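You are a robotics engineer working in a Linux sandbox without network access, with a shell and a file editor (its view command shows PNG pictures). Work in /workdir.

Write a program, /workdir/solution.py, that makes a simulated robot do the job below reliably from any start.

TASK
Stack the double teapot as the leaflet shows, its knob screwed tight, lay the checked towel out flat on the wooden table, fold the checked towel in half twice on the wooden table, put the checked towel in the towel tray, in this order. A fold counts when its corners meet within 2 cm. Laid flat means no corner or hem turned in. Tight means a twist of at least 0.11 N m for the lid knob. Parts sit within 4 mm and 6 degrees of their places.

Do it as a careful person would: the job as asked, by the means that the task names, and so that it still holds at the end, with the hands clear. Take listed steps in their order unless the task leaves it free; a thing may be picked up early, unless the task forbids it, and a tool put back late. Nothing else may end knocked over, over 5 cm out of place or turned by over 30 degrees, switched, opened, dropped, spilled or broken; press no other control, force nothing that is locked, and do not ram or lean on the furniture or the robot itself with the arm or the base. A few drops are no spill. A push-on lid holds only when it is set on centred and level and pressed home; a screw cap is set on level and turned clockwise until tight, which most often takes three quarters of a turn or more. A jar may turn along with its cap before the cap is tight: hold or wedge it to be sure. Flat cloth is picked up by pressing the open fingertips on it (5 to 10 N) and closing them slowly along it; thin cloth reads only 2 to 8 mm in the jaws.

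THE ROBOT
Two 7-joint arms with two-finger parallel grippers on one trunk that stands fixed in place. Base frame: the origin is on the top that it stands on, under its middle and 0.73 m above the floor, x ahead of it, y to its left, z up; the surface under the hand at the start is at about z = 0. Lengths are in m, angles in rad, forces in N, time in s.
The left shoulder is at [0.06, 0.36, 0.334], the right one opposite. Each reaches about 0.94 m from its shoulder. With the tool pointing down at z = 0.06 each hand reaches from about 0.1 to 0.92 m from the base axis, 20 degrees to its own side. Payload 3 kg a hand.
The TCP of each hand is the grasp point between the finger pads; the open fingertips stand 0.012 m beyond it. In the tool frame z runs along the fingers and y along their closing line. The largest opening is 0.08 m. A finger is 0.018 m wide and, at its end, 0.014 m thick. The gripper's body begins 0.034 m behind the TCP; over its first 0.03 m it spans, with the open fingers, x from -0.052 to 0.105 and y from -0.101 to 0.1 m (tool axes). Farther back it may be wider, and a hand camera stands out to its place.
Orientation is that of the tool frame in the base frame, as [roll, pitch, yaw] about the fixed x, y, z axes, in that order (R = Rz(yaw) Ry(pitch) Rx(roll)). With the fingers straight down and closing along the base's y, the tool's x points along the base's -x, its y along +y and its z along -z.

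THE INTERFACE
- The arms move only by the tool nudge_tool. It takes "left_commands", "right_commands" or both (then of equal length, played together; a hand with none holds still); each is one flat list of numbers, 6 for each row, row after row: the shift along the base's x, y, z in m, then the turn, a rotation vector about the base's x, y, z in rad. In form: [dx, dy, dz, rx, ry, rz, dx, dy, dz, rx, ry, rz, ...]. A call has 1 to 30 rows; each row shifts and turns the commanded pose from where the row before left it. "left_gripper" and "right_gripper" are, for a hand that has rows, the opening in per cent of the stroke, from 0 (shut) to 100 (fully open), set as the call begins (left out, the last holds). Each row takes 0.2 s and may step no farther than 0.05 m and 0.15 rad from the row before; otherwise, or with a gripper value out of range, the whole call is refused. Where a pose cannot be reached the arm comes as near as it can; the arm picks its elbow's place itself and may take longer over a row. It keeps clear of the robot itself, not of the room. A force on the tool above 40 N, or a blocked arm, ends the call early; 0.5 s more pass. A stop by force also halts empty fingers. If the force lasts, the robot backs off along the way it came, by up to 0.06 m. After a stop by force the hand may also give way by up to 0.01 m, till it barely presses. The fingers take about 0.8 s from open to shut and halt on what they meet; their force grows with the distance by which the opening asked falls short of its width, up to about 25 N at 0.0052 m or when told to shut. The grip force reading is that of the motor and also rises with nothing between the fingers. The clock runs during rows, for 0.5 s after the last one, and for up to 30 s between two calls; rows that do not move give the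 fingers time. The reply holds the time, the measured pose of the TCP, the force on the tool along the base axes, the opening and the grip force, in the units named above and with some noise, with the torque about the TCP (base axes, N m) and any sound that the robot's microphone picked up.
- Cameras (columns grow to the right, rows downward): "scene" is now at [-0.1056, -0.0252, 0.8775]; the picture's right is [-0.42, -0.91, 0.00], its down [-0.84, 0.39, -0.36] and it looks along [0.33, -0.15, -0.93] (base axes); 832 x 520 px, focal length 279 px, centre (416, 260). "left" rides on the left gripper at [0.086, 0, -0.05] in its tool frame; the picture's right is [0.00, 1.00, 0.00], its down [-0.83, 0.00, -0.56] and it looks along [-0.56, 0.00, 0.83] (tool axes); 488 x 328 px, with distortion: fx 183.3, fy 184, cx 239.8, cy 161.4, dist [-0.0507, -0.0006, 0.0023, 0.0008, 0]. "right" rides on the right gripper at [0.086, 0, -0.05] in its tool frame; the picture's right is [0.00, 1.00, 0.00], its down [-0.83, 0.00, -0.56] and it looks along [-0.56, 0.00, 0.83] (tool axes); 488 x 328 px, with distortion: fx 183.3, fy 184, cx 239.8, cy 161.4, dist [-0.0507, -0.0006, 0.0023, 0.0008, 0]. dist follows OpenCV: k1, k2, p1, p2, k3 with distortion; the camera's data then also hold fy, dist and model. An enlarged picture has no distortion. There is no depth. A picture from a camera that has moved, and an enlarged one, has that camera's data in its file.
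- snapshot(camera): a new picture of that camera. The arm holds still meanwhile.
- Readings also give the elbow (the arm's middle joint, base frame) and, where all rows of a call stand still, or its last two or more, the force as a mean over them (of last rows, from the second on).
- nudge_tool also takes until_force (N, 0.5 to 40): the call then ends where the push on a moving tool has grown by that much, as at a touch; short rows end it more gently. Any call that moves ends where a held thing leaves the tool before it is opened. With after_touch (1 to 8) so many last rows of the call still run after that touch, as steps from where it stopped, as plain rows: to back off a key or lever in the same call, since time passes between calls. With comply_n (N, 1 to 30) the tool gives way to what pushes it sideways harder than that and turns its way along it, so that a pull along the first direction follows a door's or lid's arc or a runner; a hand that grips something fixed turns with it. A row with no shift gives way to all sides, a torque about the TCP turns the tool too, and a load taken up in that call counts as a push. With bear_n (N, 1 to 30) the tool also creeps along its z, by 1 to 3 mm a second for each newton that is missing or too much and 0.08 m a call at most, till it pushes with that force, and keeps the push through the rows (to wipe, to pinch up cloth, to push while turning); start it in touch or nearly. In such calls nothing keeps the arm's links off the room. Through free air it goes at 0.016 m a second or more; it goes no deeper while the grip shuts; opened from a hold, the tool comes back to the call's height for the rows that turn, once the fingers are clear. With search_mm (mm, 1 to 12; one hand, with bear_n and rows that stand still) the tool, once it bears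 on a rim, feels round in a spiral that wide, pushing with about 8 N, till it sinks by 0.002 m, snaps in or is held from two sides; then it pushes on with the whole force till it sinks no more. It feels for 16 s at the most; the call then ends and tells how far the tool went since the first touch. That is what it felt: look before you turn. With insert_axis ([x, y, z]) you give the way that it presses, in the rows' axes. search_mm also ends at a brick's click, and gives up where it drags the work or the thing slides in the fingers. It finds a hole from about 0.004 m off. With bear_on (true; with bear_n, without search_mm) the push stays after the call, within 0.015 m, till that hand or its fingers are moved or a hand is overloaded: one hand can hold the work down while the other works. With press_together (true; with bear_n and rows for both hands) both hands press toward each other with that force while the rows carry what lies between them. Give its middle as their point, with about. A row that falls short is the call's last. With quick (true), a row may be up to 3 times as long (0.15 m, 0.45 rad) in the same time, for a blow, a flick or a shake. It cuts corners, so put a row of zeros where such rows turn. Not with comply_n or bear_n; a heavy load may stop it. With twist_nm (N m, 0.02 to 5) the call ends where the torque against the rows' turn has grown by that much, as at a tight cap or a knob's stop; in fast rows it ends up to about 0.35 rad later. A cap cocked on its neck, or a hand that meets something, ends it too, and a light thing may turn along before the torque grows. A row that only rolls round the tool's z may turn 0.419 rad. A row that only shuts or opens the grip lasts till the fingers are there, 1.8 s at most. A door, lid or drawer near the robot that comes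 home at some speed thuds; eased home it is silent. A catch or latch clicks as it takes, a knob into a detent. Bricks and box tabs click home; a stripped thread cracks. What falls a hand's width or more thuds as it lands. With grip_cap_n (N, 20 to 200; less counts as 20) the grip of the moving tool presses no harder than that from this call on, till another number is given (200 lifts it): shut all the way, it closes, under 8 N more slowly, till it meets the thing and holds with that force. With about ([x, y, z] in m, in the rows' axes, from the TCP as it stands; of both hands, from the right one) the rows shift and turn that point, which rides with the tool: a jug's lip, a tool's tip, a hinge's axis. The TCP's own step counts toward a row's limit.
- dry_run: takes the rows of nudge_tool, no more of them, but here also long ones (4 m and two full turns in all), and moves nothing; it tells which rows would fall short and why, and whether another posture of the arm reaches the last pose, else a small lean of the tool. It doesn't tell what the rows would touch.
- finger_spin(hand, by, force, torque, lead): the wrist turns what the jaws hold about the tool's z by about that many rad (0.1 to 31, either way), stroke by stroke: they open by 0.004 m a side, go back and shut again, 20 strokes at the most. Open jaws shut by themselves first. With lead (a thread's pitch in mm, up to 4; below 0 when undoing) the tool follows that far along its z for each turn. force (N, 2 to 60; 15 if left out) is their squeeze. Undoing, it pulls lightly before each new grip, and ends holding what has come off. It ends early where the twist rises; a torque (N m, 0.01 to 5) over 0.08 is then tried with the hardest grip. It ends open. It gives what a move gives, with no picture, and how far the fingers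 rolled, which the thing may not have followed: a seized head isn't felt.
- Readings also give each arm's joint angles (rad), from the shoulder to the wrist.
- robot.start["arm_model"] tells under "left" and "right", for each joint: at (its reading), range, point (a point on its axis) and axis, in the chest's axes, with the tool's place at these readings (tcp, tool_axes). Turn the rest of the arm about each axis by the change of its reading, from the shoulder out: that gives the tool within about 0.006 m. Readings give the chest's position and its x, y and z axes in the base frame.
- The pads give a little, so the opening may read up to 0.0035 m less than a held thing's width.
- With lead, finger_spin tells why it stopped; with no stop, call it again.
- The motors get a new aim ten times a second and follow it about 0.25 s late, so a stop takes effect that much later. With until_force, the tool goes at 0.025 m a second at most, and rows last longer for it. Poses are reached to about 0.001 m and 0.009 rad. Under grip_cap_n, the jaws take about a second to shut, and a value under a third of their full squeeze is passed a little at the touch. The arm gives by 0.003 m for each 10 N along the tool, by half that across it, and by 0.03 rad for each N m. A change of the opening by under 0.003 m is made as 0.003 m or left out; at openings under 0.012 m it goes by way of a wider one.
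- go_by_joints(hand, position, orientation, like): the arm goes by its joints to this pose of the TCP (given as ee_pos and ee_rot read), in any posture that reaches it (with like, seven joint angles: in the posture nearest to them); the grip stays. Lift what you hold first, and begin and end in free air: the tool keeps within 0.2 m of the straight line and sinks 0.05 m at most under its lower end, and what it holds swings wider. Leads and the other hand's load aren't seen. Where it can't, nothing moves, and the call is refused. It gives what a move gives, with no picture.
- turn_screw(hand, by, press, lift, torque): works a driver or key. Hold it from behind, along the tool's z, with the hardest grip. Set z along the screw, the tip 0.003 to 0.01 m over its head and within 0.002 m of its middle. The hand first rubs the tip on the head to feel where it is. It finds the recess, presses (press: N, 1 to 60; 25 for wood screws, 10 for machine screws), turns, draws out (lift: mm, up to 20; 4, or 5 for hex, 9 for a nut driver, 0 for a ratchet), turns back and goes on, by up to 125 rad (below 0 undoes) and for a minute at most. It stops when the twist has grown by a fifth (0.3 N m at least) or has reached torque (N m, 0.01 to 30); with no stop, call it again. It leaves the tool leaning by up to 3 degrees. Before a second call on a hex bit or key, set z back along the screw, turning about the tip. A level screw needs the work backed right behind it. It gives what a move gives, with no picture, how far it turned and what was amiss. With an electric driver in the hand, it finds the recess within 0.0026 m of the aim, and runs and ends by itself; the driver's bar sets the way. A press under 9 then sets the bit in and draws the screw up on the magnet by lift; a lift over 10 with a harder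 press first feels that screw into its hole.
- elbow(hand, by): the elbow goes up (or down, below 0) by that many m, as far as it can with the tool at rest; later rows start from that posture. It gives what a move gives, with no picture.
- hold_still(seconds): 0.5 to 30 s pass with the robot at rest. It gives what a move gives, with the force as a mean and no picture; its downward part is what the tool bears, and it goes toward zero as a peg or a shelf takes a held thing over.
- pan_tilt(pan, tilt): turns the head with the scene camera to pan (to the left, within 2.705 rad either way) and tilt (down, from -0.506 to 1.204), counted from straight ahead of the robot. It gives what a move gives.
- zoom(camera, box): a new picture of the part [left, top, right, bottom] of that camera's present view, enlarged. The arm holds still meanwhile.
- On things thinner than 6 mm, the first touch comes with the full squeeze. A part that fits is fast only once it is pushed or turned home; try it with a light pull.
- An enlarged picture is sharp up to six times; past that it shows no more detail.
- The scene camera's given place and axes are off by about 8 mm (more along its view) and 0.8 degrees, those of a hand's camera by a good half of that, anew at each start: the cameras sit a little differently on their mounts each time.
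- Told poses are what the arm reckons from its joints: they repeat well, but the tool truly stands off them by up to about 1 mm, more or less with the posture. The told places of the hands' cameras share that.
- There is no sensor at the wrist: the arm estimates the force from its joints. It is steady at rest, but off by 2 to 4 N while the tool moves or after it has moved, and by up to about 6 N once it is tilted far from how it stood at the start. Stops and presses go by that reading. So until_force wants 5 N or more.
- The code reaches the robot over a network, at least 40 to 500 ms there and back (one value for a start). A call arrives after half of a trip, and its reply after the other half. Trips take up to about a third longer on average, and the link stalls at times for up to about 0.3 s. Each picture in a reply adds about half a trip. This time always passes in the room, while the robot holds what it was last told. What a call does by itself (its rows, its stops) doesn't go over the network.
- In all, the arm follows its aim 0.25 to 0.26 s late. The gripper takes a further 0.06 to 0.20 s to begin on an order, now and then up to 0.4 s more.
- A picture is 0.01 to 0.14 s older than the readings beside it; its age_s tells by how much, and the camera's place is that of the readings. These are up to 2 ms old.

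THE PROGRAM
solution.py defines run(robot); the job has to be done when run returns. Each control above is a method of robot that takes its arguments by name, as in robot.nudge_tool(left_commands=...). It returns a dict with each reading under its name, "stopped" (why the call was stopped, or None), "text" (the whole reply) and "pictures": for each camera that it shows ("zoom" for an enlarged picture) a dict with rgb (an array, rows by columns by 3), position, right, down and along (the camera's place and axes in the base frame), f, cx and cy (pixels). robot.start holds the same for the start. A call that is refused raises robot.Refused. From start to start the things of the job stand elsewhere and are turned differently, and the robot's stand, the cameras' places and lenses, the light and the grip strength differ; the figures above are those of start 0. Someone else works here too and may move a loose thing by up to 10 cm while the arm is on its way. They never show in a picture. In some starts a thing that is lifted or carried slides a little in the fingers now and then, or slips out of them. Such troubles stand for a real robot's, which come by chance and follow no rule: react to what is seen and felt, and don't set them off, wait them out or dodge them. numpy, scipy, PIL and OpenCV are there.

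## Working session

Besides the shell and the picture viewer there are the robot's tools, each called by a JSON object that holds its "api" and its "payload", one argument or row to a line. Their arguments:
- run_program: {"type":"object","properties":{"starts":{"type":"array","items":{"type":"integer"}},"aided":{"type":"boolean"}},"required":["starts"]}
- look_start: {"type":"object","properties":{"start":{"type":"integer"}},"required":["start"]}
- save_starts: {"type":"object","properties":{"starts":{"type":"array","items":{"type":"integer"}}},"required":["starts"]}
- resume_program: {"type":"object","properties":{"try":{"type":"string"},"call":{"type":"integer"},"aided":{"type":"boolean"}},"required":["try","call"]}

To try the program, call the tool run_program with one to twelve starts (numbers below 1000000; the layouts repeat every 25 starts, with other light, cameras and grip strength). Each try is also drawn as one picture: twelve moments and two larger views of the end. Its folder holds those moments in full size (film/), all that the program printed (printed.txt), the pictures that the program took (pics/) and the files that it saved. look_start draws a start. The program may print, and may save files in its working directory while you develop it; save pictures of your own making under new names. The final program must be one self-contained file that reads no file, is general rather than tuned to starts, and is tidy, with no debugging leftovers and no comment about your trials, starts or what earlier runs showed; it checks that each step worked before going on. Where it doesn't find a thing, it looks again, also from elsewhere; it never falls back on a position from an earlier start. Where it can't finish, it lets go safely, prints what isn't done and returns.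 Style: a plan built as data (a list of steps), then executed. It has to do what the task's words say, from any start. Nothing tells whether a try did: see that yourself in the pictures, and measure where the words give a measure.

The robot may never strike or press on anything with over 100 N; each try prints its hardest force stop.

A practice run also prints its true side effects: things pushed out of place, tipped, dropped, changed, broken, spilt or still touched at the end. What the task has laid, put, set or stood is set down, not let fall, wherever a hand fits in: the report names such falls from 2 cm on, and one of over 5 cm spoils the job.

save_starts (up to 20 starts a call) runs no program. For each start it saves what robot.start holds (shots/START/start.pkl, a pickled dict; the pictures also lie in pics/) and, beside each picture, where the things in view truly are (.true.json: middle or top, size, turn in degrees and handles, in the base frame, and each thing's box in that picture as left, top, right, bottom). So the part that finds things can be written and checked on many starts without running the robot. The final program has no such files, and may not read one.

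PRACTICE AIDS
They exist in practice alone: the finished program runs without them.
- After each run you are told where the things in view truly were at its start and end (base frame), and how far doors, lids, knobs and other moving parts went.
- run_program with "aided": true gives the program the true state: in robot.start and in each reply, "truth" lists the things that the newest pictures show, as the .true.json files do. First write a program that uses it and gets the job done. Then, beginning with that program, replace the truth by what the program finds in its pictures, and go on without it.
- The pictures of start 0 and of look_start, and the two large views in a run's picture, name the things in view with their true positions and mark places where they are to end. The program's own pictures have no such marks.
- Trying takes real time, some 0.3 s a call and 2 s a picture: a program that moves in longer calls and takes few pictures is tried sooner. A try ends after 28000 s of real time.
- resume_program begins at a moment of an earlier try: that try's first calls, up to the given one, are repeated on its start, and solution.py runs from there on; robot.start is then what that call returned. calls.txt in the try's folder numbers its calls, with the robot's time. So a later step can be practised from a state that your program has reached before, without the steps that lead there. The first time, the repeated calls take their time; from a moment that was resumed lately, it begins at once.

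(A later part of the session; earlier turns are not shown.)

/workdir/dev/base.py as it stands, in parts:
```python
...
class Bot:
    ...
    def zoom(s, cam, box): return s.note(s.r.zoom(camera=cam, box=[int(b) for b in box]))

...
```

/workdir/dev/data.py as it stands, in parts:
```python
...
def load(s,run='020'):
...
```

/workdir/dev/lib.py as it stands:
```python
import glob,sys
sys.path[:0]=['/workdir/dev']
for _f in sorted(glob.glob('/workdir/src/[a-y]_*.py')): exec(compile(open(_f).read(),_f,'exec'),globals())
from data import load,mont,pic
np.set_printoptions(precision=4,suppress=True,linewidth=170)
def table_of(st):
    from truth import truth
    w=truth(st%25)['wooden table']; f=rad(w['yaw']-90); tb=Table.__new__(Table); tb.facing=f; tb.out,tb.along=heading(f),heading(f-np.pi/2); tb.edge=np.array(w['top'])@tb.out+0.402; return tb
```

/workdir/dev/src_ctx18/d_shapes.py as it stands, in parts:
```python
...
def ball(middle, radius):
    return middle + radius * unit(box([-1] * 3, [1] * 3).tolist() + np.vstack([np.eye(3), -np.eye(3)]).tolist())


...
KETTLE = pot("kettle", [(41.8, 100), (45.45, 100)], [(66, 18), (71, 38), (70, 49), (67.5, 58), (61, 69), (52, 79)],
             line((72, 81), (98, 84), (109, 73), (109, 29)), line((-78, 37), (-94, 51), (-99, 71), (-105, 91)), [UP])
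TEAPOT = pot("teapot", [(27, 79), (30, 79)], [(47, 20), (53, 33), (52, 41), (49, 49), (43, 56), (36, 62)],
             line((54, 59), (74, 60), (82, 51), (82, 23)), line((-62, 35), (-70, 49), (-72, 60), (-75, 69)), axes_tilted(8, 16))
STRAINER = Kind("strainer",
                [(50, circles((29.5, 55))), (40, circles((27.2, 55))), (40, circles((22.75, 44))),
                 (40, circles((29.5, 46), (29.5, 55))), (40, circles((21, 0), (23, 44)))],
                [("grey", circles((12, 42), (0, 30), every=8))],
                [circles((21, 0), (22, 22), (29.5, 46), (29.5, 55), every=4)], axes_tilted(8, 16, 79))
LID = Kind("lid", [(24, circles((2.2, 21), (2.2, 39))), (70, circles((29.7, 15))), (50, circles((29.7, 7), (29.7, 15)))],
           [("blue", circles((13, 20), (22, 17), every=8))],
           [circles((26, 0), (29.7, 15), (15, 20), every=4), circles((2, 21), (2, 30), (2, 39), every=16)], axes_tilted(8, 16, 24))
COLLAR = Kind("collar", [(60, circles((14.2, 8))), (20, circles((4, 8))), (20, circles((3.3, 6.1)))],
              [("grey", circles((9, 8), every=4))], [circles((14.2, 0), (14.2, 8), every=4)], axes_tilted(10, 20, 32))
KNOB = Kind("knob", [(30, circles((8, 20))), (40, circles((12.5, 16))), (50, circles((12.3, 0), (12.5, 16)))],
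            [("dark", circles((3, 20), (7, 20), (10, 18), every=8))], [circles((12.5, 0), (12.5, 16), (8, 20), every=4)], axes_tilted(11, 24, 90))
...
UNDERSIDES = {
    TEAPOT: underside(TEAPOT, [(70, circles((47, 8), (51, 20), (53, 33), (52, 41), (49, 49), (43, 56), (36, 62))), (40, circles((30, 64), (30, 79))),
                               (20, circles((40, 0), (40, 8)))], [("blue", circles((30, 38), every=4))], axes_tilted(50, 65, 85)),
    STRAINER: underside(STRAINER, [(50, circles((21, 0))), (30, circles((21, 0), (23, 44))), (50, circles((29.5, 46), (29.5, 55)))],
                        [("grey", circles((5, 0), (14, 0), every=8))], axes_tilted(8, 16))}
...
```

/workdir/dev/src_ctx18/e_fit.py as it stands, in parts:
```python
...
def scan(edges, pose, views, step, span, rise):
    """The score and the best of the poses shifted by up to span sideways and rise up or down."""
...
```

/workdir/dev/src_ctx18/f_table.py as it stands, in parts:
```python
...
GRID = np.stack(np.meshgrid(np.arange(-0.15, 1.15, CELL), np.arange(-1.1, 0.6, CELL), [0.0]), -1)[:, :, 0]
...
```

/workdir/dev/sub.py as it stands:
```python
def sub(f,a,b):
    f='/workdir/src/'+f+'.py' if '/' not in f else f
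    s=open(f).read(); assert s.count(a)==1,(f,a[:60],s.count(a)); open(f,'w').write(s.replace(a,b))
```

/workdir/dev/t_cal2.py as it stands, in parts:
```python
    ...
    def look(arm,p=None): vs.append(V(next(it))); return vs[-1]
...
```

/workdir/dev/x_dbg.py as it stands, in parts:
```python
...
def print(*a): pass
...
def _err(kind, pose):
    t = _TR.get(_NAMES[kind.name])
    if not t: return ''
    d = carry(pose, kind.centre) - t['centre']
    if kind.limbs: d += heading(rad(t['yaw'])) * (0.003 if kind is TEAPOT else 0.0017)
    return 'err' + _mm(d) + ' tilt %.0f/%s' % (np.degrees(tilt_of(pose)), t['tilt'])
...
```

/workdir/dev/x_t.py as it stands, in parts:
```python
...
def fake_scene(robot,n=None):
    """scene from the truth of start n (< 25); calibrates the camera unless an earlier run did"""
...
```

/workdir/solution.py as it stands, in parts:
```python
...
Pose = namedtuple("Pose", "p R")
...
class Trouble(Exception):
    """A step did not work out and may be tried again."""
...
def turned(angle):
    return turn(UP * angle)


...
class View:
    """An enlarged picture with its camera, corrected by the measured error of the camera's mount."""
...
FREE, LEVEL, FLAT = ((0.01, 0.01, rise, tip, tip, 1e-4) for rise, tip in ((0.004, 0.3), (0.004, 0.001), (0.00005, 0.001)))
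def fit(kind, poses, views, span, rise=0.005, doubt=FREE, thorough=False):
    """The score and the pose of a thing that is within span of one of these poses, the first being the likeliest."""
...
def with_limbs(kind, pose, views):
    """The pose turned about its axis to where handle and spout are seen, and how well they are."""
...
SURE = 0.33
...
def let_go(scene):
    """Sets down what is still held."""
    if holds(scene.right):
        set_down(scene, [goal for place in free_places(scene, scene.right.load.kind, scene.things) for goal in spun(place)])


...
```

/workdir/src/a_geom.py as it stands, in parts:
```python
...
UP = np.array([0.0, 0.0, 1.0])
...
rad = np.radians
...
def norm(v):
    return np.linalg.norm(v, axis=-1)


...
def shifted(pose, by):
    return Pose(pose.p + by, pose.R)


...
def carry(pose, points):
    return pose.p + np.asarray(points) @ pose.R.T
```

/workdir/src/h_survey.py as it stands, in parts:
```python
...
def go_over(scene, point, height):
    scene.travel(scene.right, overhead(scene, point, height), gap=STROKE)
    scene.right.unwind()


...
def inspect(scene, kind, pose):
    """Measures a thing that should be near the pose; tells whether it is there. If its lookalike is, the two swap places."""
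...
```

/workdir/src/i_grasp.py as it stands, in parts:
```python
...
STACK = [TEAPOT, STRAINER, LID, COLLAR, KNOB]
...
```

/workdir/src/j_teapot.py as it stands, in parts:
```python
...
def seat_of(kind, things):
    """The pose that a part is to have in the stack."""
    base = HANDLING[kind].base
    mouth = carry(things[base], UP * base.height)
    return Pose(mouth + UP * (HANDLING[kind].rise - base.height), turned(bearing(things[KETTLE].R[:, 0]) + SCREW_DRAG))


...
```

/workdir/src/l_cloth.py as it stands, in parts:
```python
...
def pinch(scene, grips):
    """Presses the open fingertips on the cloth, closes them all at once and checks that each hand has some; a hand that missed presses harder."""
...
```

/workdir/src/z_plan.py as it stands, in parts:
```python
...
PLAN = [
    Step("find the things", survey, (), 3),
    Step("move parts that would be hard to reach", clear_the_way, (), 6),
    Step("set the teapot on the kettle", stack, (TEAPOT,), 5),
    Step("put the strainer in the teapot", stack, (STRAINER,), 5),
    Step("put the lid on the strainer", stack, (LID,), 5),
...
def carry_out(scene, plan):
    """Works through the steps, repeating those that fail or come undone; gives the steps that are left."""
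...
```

View /workdir/pics/m1.png

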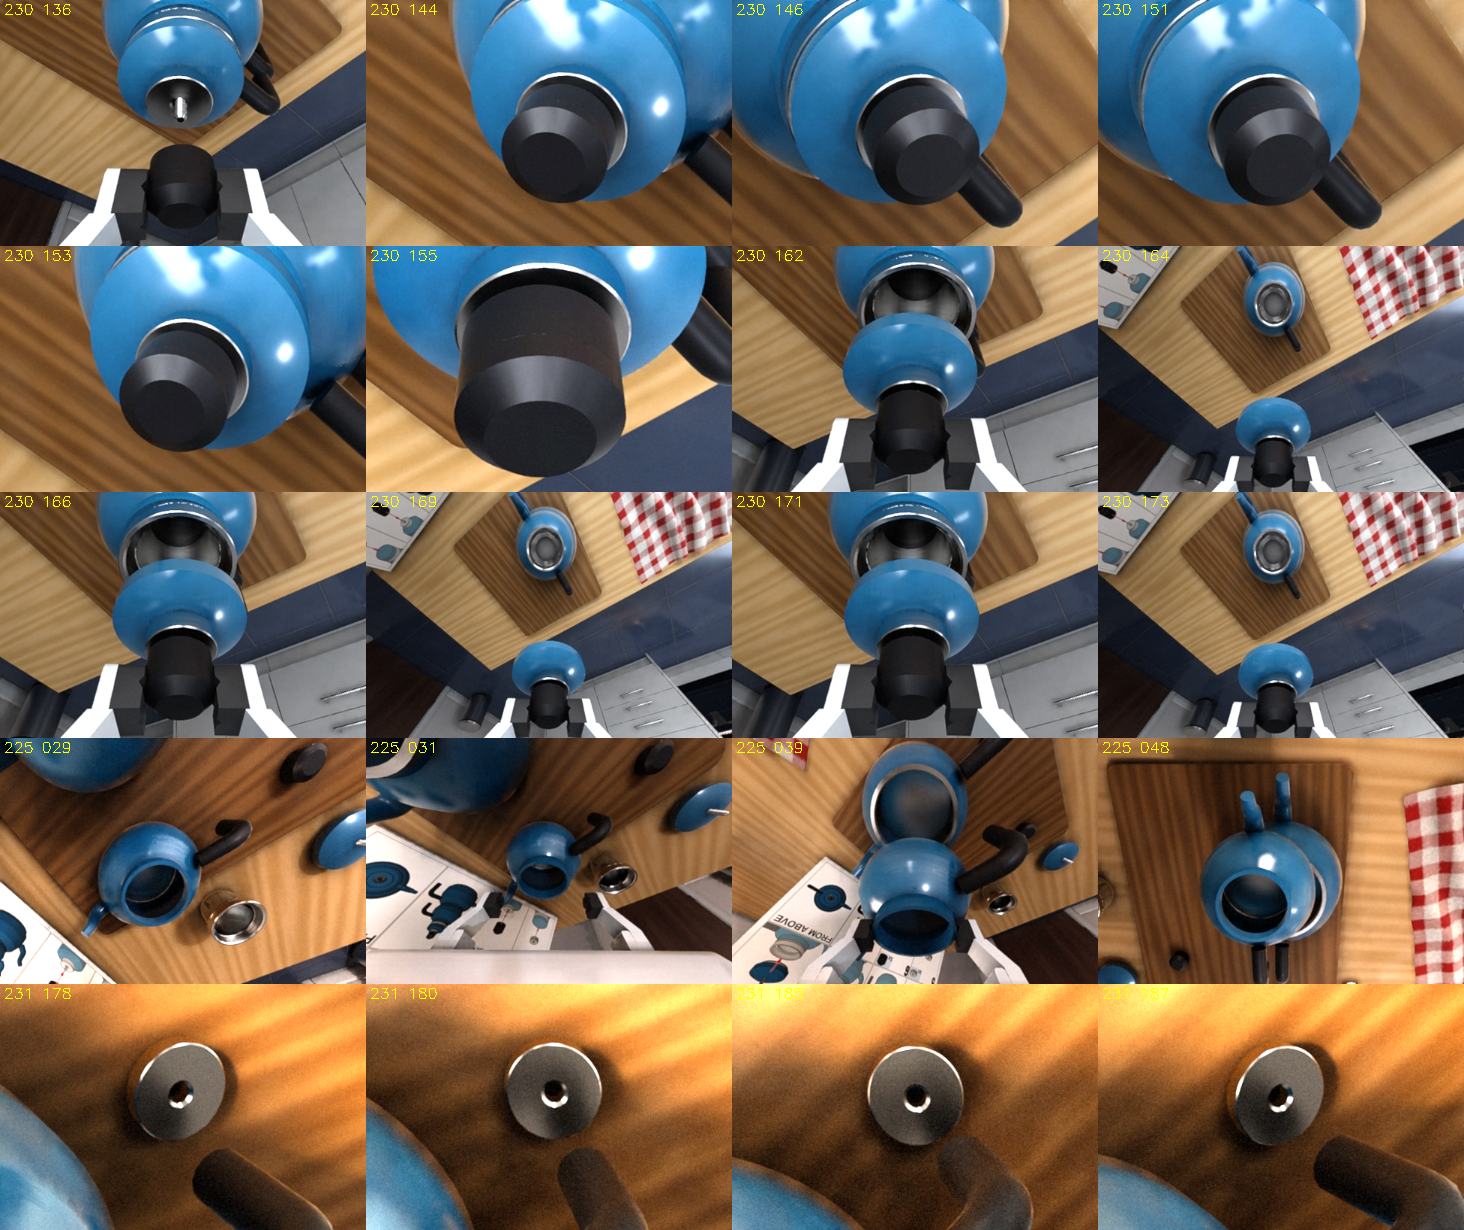

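```bash
cd /workdir && python - <<'E'
import sys; sys.path.insert(0,'/workdir/dev')
from sub import sub
# knob, teapot tolerance
sub('j_teapot','SCREW_DRAG = rad(1.8)','SCREW_DRAG = rad(1.2)')
sub('j_teapot','''    if norm(off[:2]) > 0.0035 or abs(off[2]) > 0.0035 or askew > rad(5 if kind.radius > 0.02 else 9):
        raise Trouble''','''    if kind is KNOB and norm(off) < 0.008:
        # It has caught the thread, so lifting it would lift the lid; screwing it down tells whether it is on.
        scene.things[kind] = seat
    elif norm(off[:2]) > 0.0035 or abs(off[2]) > 0.0035 or askew > rad(HANDLING[kind].askew):
        raise Trouble''')
sub('i_grasp','''to be stacked.
Handling = namedtuple("Handling", "touch width base rise lean")
HANDLING = {TEAPOT: Handling(0.073, 0.060, KETTLE, 0.092, 20), STRAINER: Handling(0.050, 0.059, TEAPOT, 0.037, 20),
            LID: Handling(0.030, 0.004, STRAINER, 0.048, 20), COLLAR: Handling(0.006, 0.0285, LID, 0.022, 0),
            KNOB: Handling(0.012, 0.025, LID, 0.032, 10), UNDERSIDES[STRAINER]: Handling(0.046, 0.0428, None, 0, 0)}''','''to be stacked;
# askew: by how many degrees it may seem turned or tilted in its seat.
Handling = namedtuple("Handling", "touch width base rise lean askew")
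HANDLING = {TEAPOT: Handling(0.073, 0.060, KETTLE, 0.092, 20, 4), STRAINER: Handling(0.050, 0.059, TEAPOT, 0.037, 20, 5),
            LID: Handling(0.030, 0.004, STRAINER, 0.048, 20, 5), COLLAR: Handling(0.006, 0.0285, LID, 0.022, 0, 9),
            KNOB: Handling(0.012, 0.025, LID, 0.032, 10, 9), UNDERSIDES[STRAINER]: Handling(0.046, 0.0428, None, 0, 0, 0)}''')
# on top of the stack
sub('h_survey','''            if score > 0.2 and inspect(scene, kind, pose):
                return
    raise''','''            if score > 0.2 and inspect(scene, kind, pose):
                return
        if place is places[0] and fell_on_stack(scene, kind):
            return
    raise''')
sub('h_survey','''def seek(scene, kind, near, views=()):''','''def fell_on_stack(scene, kind):
    """Looks on top of the stack for the part that is to go on next; tells whether it lies there."""
    if kind is not STACK[len(scene.stacked) - 1]:
        return False
    seat = seat_of(kind, scene.things)
    go_over(scene, seat.p, seat.p[2] + kind.height + 0.2)
    view = look(scene.right, ball(carry(seat, kind.centre), kind.radius + 0.05))
    pose = scan(kind.edges, shifted(seat, UP * 0.004), [view], 0.001 + kind.radius / 20, 0.02 + 0.6 * kind.radius, 0.004)[1]
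    if inspect(scene, kind, pose) and scene.things[kind].p[2] < seat.p[2] - 0.006:
        del scene.things[kind]
    return kind in scene.things


def seek(scene, kind, near, views=()):''')
# crease pinch: aim afresh after a miss
sub('l_cloth','''def pinch(scene, grips):''','''def pinch(scene, grips, depths=PINCH_DEPTHS):''')
sub('l_cloth','''    for depth in (0.001, 0.0017, 0.0024, 0.003):''','''    for depth in depths:''')
sub('l_cloth','''CLOTH_GAP = 0.0012
''','''CLOTH_GAP = 0.0012
PINCH_DEPTHS = 0.001, 0.0017, 0.0024, 0.003
''')
sub('m_towel','''    pinch(scene, grips)
    return far - near''','''    # A miss drags the cloth aside, so the next, harder pinch needs a fresh aim.
    pinch(scene, grips, [next(scene.crease_depths, PINCH_DEPTHS[-1])])
    return far - near''')
sub('g_scene','''        self.things, self.stacked, self.missed_at = {}, [KETTLE], -UP
''','''        self.things, self.stacked, self.missed_at = {}, [KETTLE], -UP
        self.crease_depths = iter(PINCH_DEPTHS)
''')
E
cat > dev/x_e.py <<'E'
def run(robot):
    sc=fake_scene(robot,225); m=json.load(open('/workdir/runs/190_start225/mount.json')) if 0 else None
    sc.right.mount,sc.right.wood=np.array(MOUNT[0]),np.array(MOUNT[1])
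    for k in STACK: del sc.things[k]
    sc.things[KETTLE]=sc.things[KETTLE]
    sc.table.top=sc.table.bare=(GRID@sc.table.out<sc.table.edge)&(norm(GRID-sc.things[KETTLE].p)<0.45)
    carry_out(sc,PLAN[2:3])
    log('done',_err(TEAPOT,sc.things[TEAPOT]))
E
echo "MOUNT=$(cat runs/190_start225/mount.json); _M[225]=MOUNT" >> dev/x_e.py; ./mx dev/x_w.py; sed -n 28,40p runs/190_start225/calls.txt | awk '{printf "%s:%s:%s ", $1,$2,substr($4,1,2)}'
```

```text
28:46.6:nu 29:48.3:nu 30:49.4:nu 31:52.0:nu 32:52.0:zo 33:54.0:nu 34:55.3:nu 35:56.7:nu 36:57.4:nu 37:58.8:nu 38:63.0:nu 39:63.0:zo 40:68.9:nu 
```

{"api": "resume_program", "payload": {
  "try": "190_start225",
  "call": 36,
  "aided": true
}}

```text
start 225: the program crashed; ended at 100 s after 28 calls; force stops 0; side effects: tea pot is still touched; picture: runs/191_start225/film.png
truly, at the start (base frame, m): enamel kettle middle [0.559, -0.315, 0.06], turned 45.0 degrees; enamel teapot middle [0.643, -0.446, 0.05], turned 45.0 degrees; tea strainer middle [0.757, -0.478, 0.028], turned 127.0 degrees; teapot lid middle [0.852, -0.378, 0.02], turned 0.0 degrees; knob collar middle [0.612, -0.112, 0.004], turned 166.0 degrees; lid knob middle [0.751, -0.333, 0.02], turned -158.0 degrees; checked towel middle [0.356, -0.076, 0.01], its own corners [[0.54, -0.034, 0.001], [0.321, 0.109, 0.019], [0.355, -0.083, 0.014], [0.387, -0.279, 0.002]], 59% lying open; wooden table top [0.265, -0.251, 0.0], turned 135.0 degrees; towel tray top [0.182, 0.142, 0.004], turned 123.0 degrees; teapot leaflet middle [0.471, -0.629, 0.133], turned 139.0 degrees; drying board middle [0.622, -0.339, 0.005], turned 135.0 degrees
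truly, at the end (base frame, m): enamel kettle middle [0.559, -0.315, 0.06], turned 45.0 degrees; enamel teapot middle [0.623, -0.244, 0.271], turned 46.0 degrees; tea strainer middle [0.757, -0.478, 0.028], turned 127.0 degrees; teapot lid middle [0.852, -0.378, 0.02], turned 0.0 degrees; knob collar middle [0.612, -0.112, 0.004], turned 166.0 degrees; lid knob middle [0.751, -0.333, 0.02], turned -158.0 degrees; checked towel middle [0.356, -0.076, 0.01], its own corners [[0.54, -0.034, 0.001], [0.321, 0.109, 0.019], [0.355, -0.083, 0.014], [0.387, -0.279, 0.002]], 59% lying open; wooden table top [0.265, -0.251, 0.0], turned 135.0 degrees; towel tray top [0.182, 0.142, 0.004], turned 123.0 degrees; drying board middle [0.622, -0.339, 0.005], turned 135.0 degrees
Traceback (most recent call last):
  File "solution.py", line 2392, in run
    log('done',_err(TEAPOT,sc.things[TEAPOT]))
                           ~~~~~~~~~^^^^^^^^
KeyError: <<run_path>.Kind object at 0x7f7b14c5a990>
```

```bash
cd /workdir && cat runs/191*/log.txt runs/191*/printed.txt | cut -c1-300 | tail -20
```

```text
93 TROUBLE set the teapot on the  | the teapot cannot be brought to its place as it is held c0-22
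95 TROUBLE set the teapot on the  | the teapot cannot be brought to its place as it is held c24-24
98 TROUBLE set the teapot on the  | the teapot cannot be brought to its place as it is held c26-26
100 TROUBLE set the teapot on the  | the teapot cannot be brought to its place as it is held c28-28
100 TROUBLE set the teapot on the  | the teapot cannot be brought to its place as it is held c28-28
Traceback (most recent call last):
  File "solution.py", line 2392, in run
    log('done',_err(TEAPOT,sc.things[TEAPOT]))
                           ~~~~~~~~~^^^^^^^^
KeyError: <<run_path>.Kind object at 0x7f7b14c5a990>
```

```bash
cd /workdir && cat runs/191_start225/calls.txt | awk '{printf "%s:%s:%s ", $1,$2,substr($4,1,2)}' | tail -c 420; dev/mp 191_start225 0 12; python - <<'E'
import glob,json,numpy as np
for f in sorted(glob.glob('/workdir/runs/191_start225/pics/*zoom.json')):
    P=json.load(open(f)); print(f[-13:],np.round(P['position'],3),np.round(P['right'],2),np.round(P['along'],2))
E
```

```text
o 27:44.4:nu 28:46.6:nu 29:48.3:nu 30:49.4:nu 31:52.0:nu 32:52.0:zo 33:54.0:nu 34:55.3:nu 35:56.7:nu 36:57.4:nu 37:61.6:nu 38:61.7:zo 39:70.0:nu 40:70.0:zo 41:71.5:nu 42:71.5:zo 43:77.4:nu 44:77.4:zo 45:79.1:nu 46:79.2:zo 47:80.6:nu 48:80.7:zo 49:83.1:nu 50:83.2:zo 51:84.2:nu 52:86.3:nu 53:87.8:nu 54:89.3:nu 55:90.7:nu 56:90.8:zo 57:92.9:nu 58:92.9:zo 59:94.0:nu 60:95.4:nu 61:96.2:nu 62:97.5:nu 63:98.3:nu 64:99.6:nu 048_zoom.json [ 0.486 -0.389  0.426] [-0.71  0.71 -0.  ] [ 0.28  0.28 -0.92]
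051_zoom.json [ 0.525 -0.356  0.242] [ 0.34  0.94 -0.  ] [ 0.53 -0.19 -0.83]
053_zoom.json [ 0.556 -0.271  0.241] [ 0.34  0.94 -0.  ] [ 0.53 -0.19 -0.83]
056_zoom.json [ 0.486 -0.388  0.449] [-0.7   0.71  0.  ] [ 0.28  0.28 -0.92]
058_zoom.json [ 0.481 -0.356  0.338] [-0.64  0.76  0.  ] [ 0.43  0.36 -0.83]
060_zoom.json [ 0.538 -0.424  0.336] [-0.64  0.77 -0.  ] [ 0.43  0.36 -0.83]
063_zoom.json [ 0.504 -0.41   0.27 ] [-0.75  0.66  0.  ] [ 0.37  0.42 -0.83]
070_zoom.json [ 0.543 -0.334  0.257] [-0.75  0.66  0.01] [ 0.37  0.42 -0.83]
072_zoom.json [ 0.563 -0.312  0.363] [-0.75  0.66  0.01] [ 0.37  0.42 -0.83]
```

View /workdir/pics/m1.png

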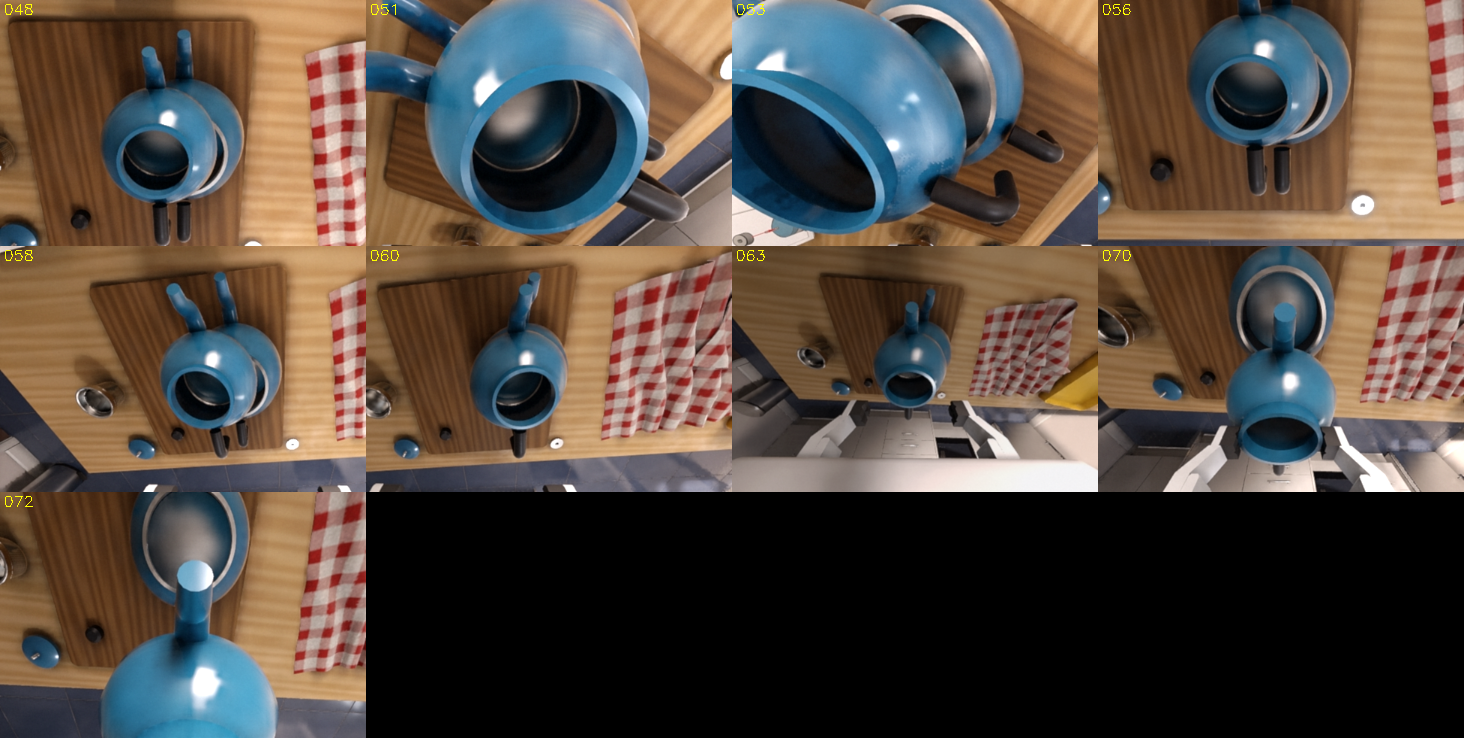

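```bash
cd /workdir && python - <<'E'
import sys; sys.path.insert(0,'/workdir/dev')
from sub import sub
sub('j_teapot','''        pushed = base is KETTLE and attempt == 0 and norm(found.p - scene.things[base].p) > 0.003
        if score > SURE and not pushed:
''','''        if score > SURE:
''')
sub('j_teapot','''    for attempt in range(3):
        cost, tool''','''    for _ in range(3):
        cost, tool''')
sub('j_teapot','''    if top.limbs:
        scene.things[top] = with_limbs(top, found, [view])[1]
''','''    if top.limbs and norm(found.p - pose.p) > 0.008:
        share, turned_pose = with_limbs(top, found, [view])
        if share > 0.6:
            scene.things[top] = turned_pose
''')
sub('j_teapot','''        if np.isinf(cost):
            raise Trouble("the %s cannot be brought''','''        if np.isinf(cost):
            let_go(scene)
            raise Trouble("the %s cannot be brought''')
sub('j_teapot','''    raise Trouble("the %s is not clearly seen" % base.name)''','''    let_go(scene)
    raise Trouble("the %s is not clearly seen" % base.name)''')
E
cat > /tmp/t.py <<'E'
import sys,json,glob; sys.path.insert(0,'/workdir/dev')
from lib import *
m=json.load(open('/workdir/runs/190_start225/mount.json'))
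def V(f): P=json.load(open(f[:-4]+'.json')); P['rgb']=cv2.imread(f)[...,::-1].copy(); return View(P,np.array(m[0]),np.array(m[1]))
k=Pose(np.array([0.560,-0.314,0.01]),turned(rad(45)))
for n in ('070','072'):
    v=V('/workdir/runs/191_start225/pics/%s_zoom.png'%n); s,p=fit(KETTLE,[k],[v],0.005,0,FLAT); print(s,p.p-k.p)
E
python /tmp/t.py; python - <<'E'
import glob,json,numpy as np
fs=sorted(glob.glob('/workdir/runs/190_start224/pics/*zoom.json'))[10:24]
for f in fs:
    P=json.load(open(f)); print(f[-13:-10],np.round(P['position'],3),end='; ')
E
cd /workdir; ./mk; cp solution.py dev/sol_192.py
```

```text
0.5161102460753665 [-0.0022 -0.0028 -0.    ]
0.6310666486065385 [-0.0025 -0.0023 -0.    ]
024 [ 0.33  -0.591  0.24 ]; 026 [ 0.408 -0.636  0.24 ]; 029 [ 0.278 -0.608  0.169]; 036 [ 0.351 -0.499  0.256]; 045 [ 0.299 -0.484  0.333]; 048 [ 0.377 -0.438  0.333]; 051 [ 0.41  -0.71   0.216]; 053 [ 0.321 -0.694  0.217]; 056 [ 0.338 -0.686  0.136]; 064 [ 0.342 -0.473  0.301]; 072 [ 0.3   -0.484  0.345]; 075 [ 0.379 -0.438  0.346]; 077 [ 0.497 -0.711  0.191]; 080 [ 0.586 -0.693  0.191]; 
```

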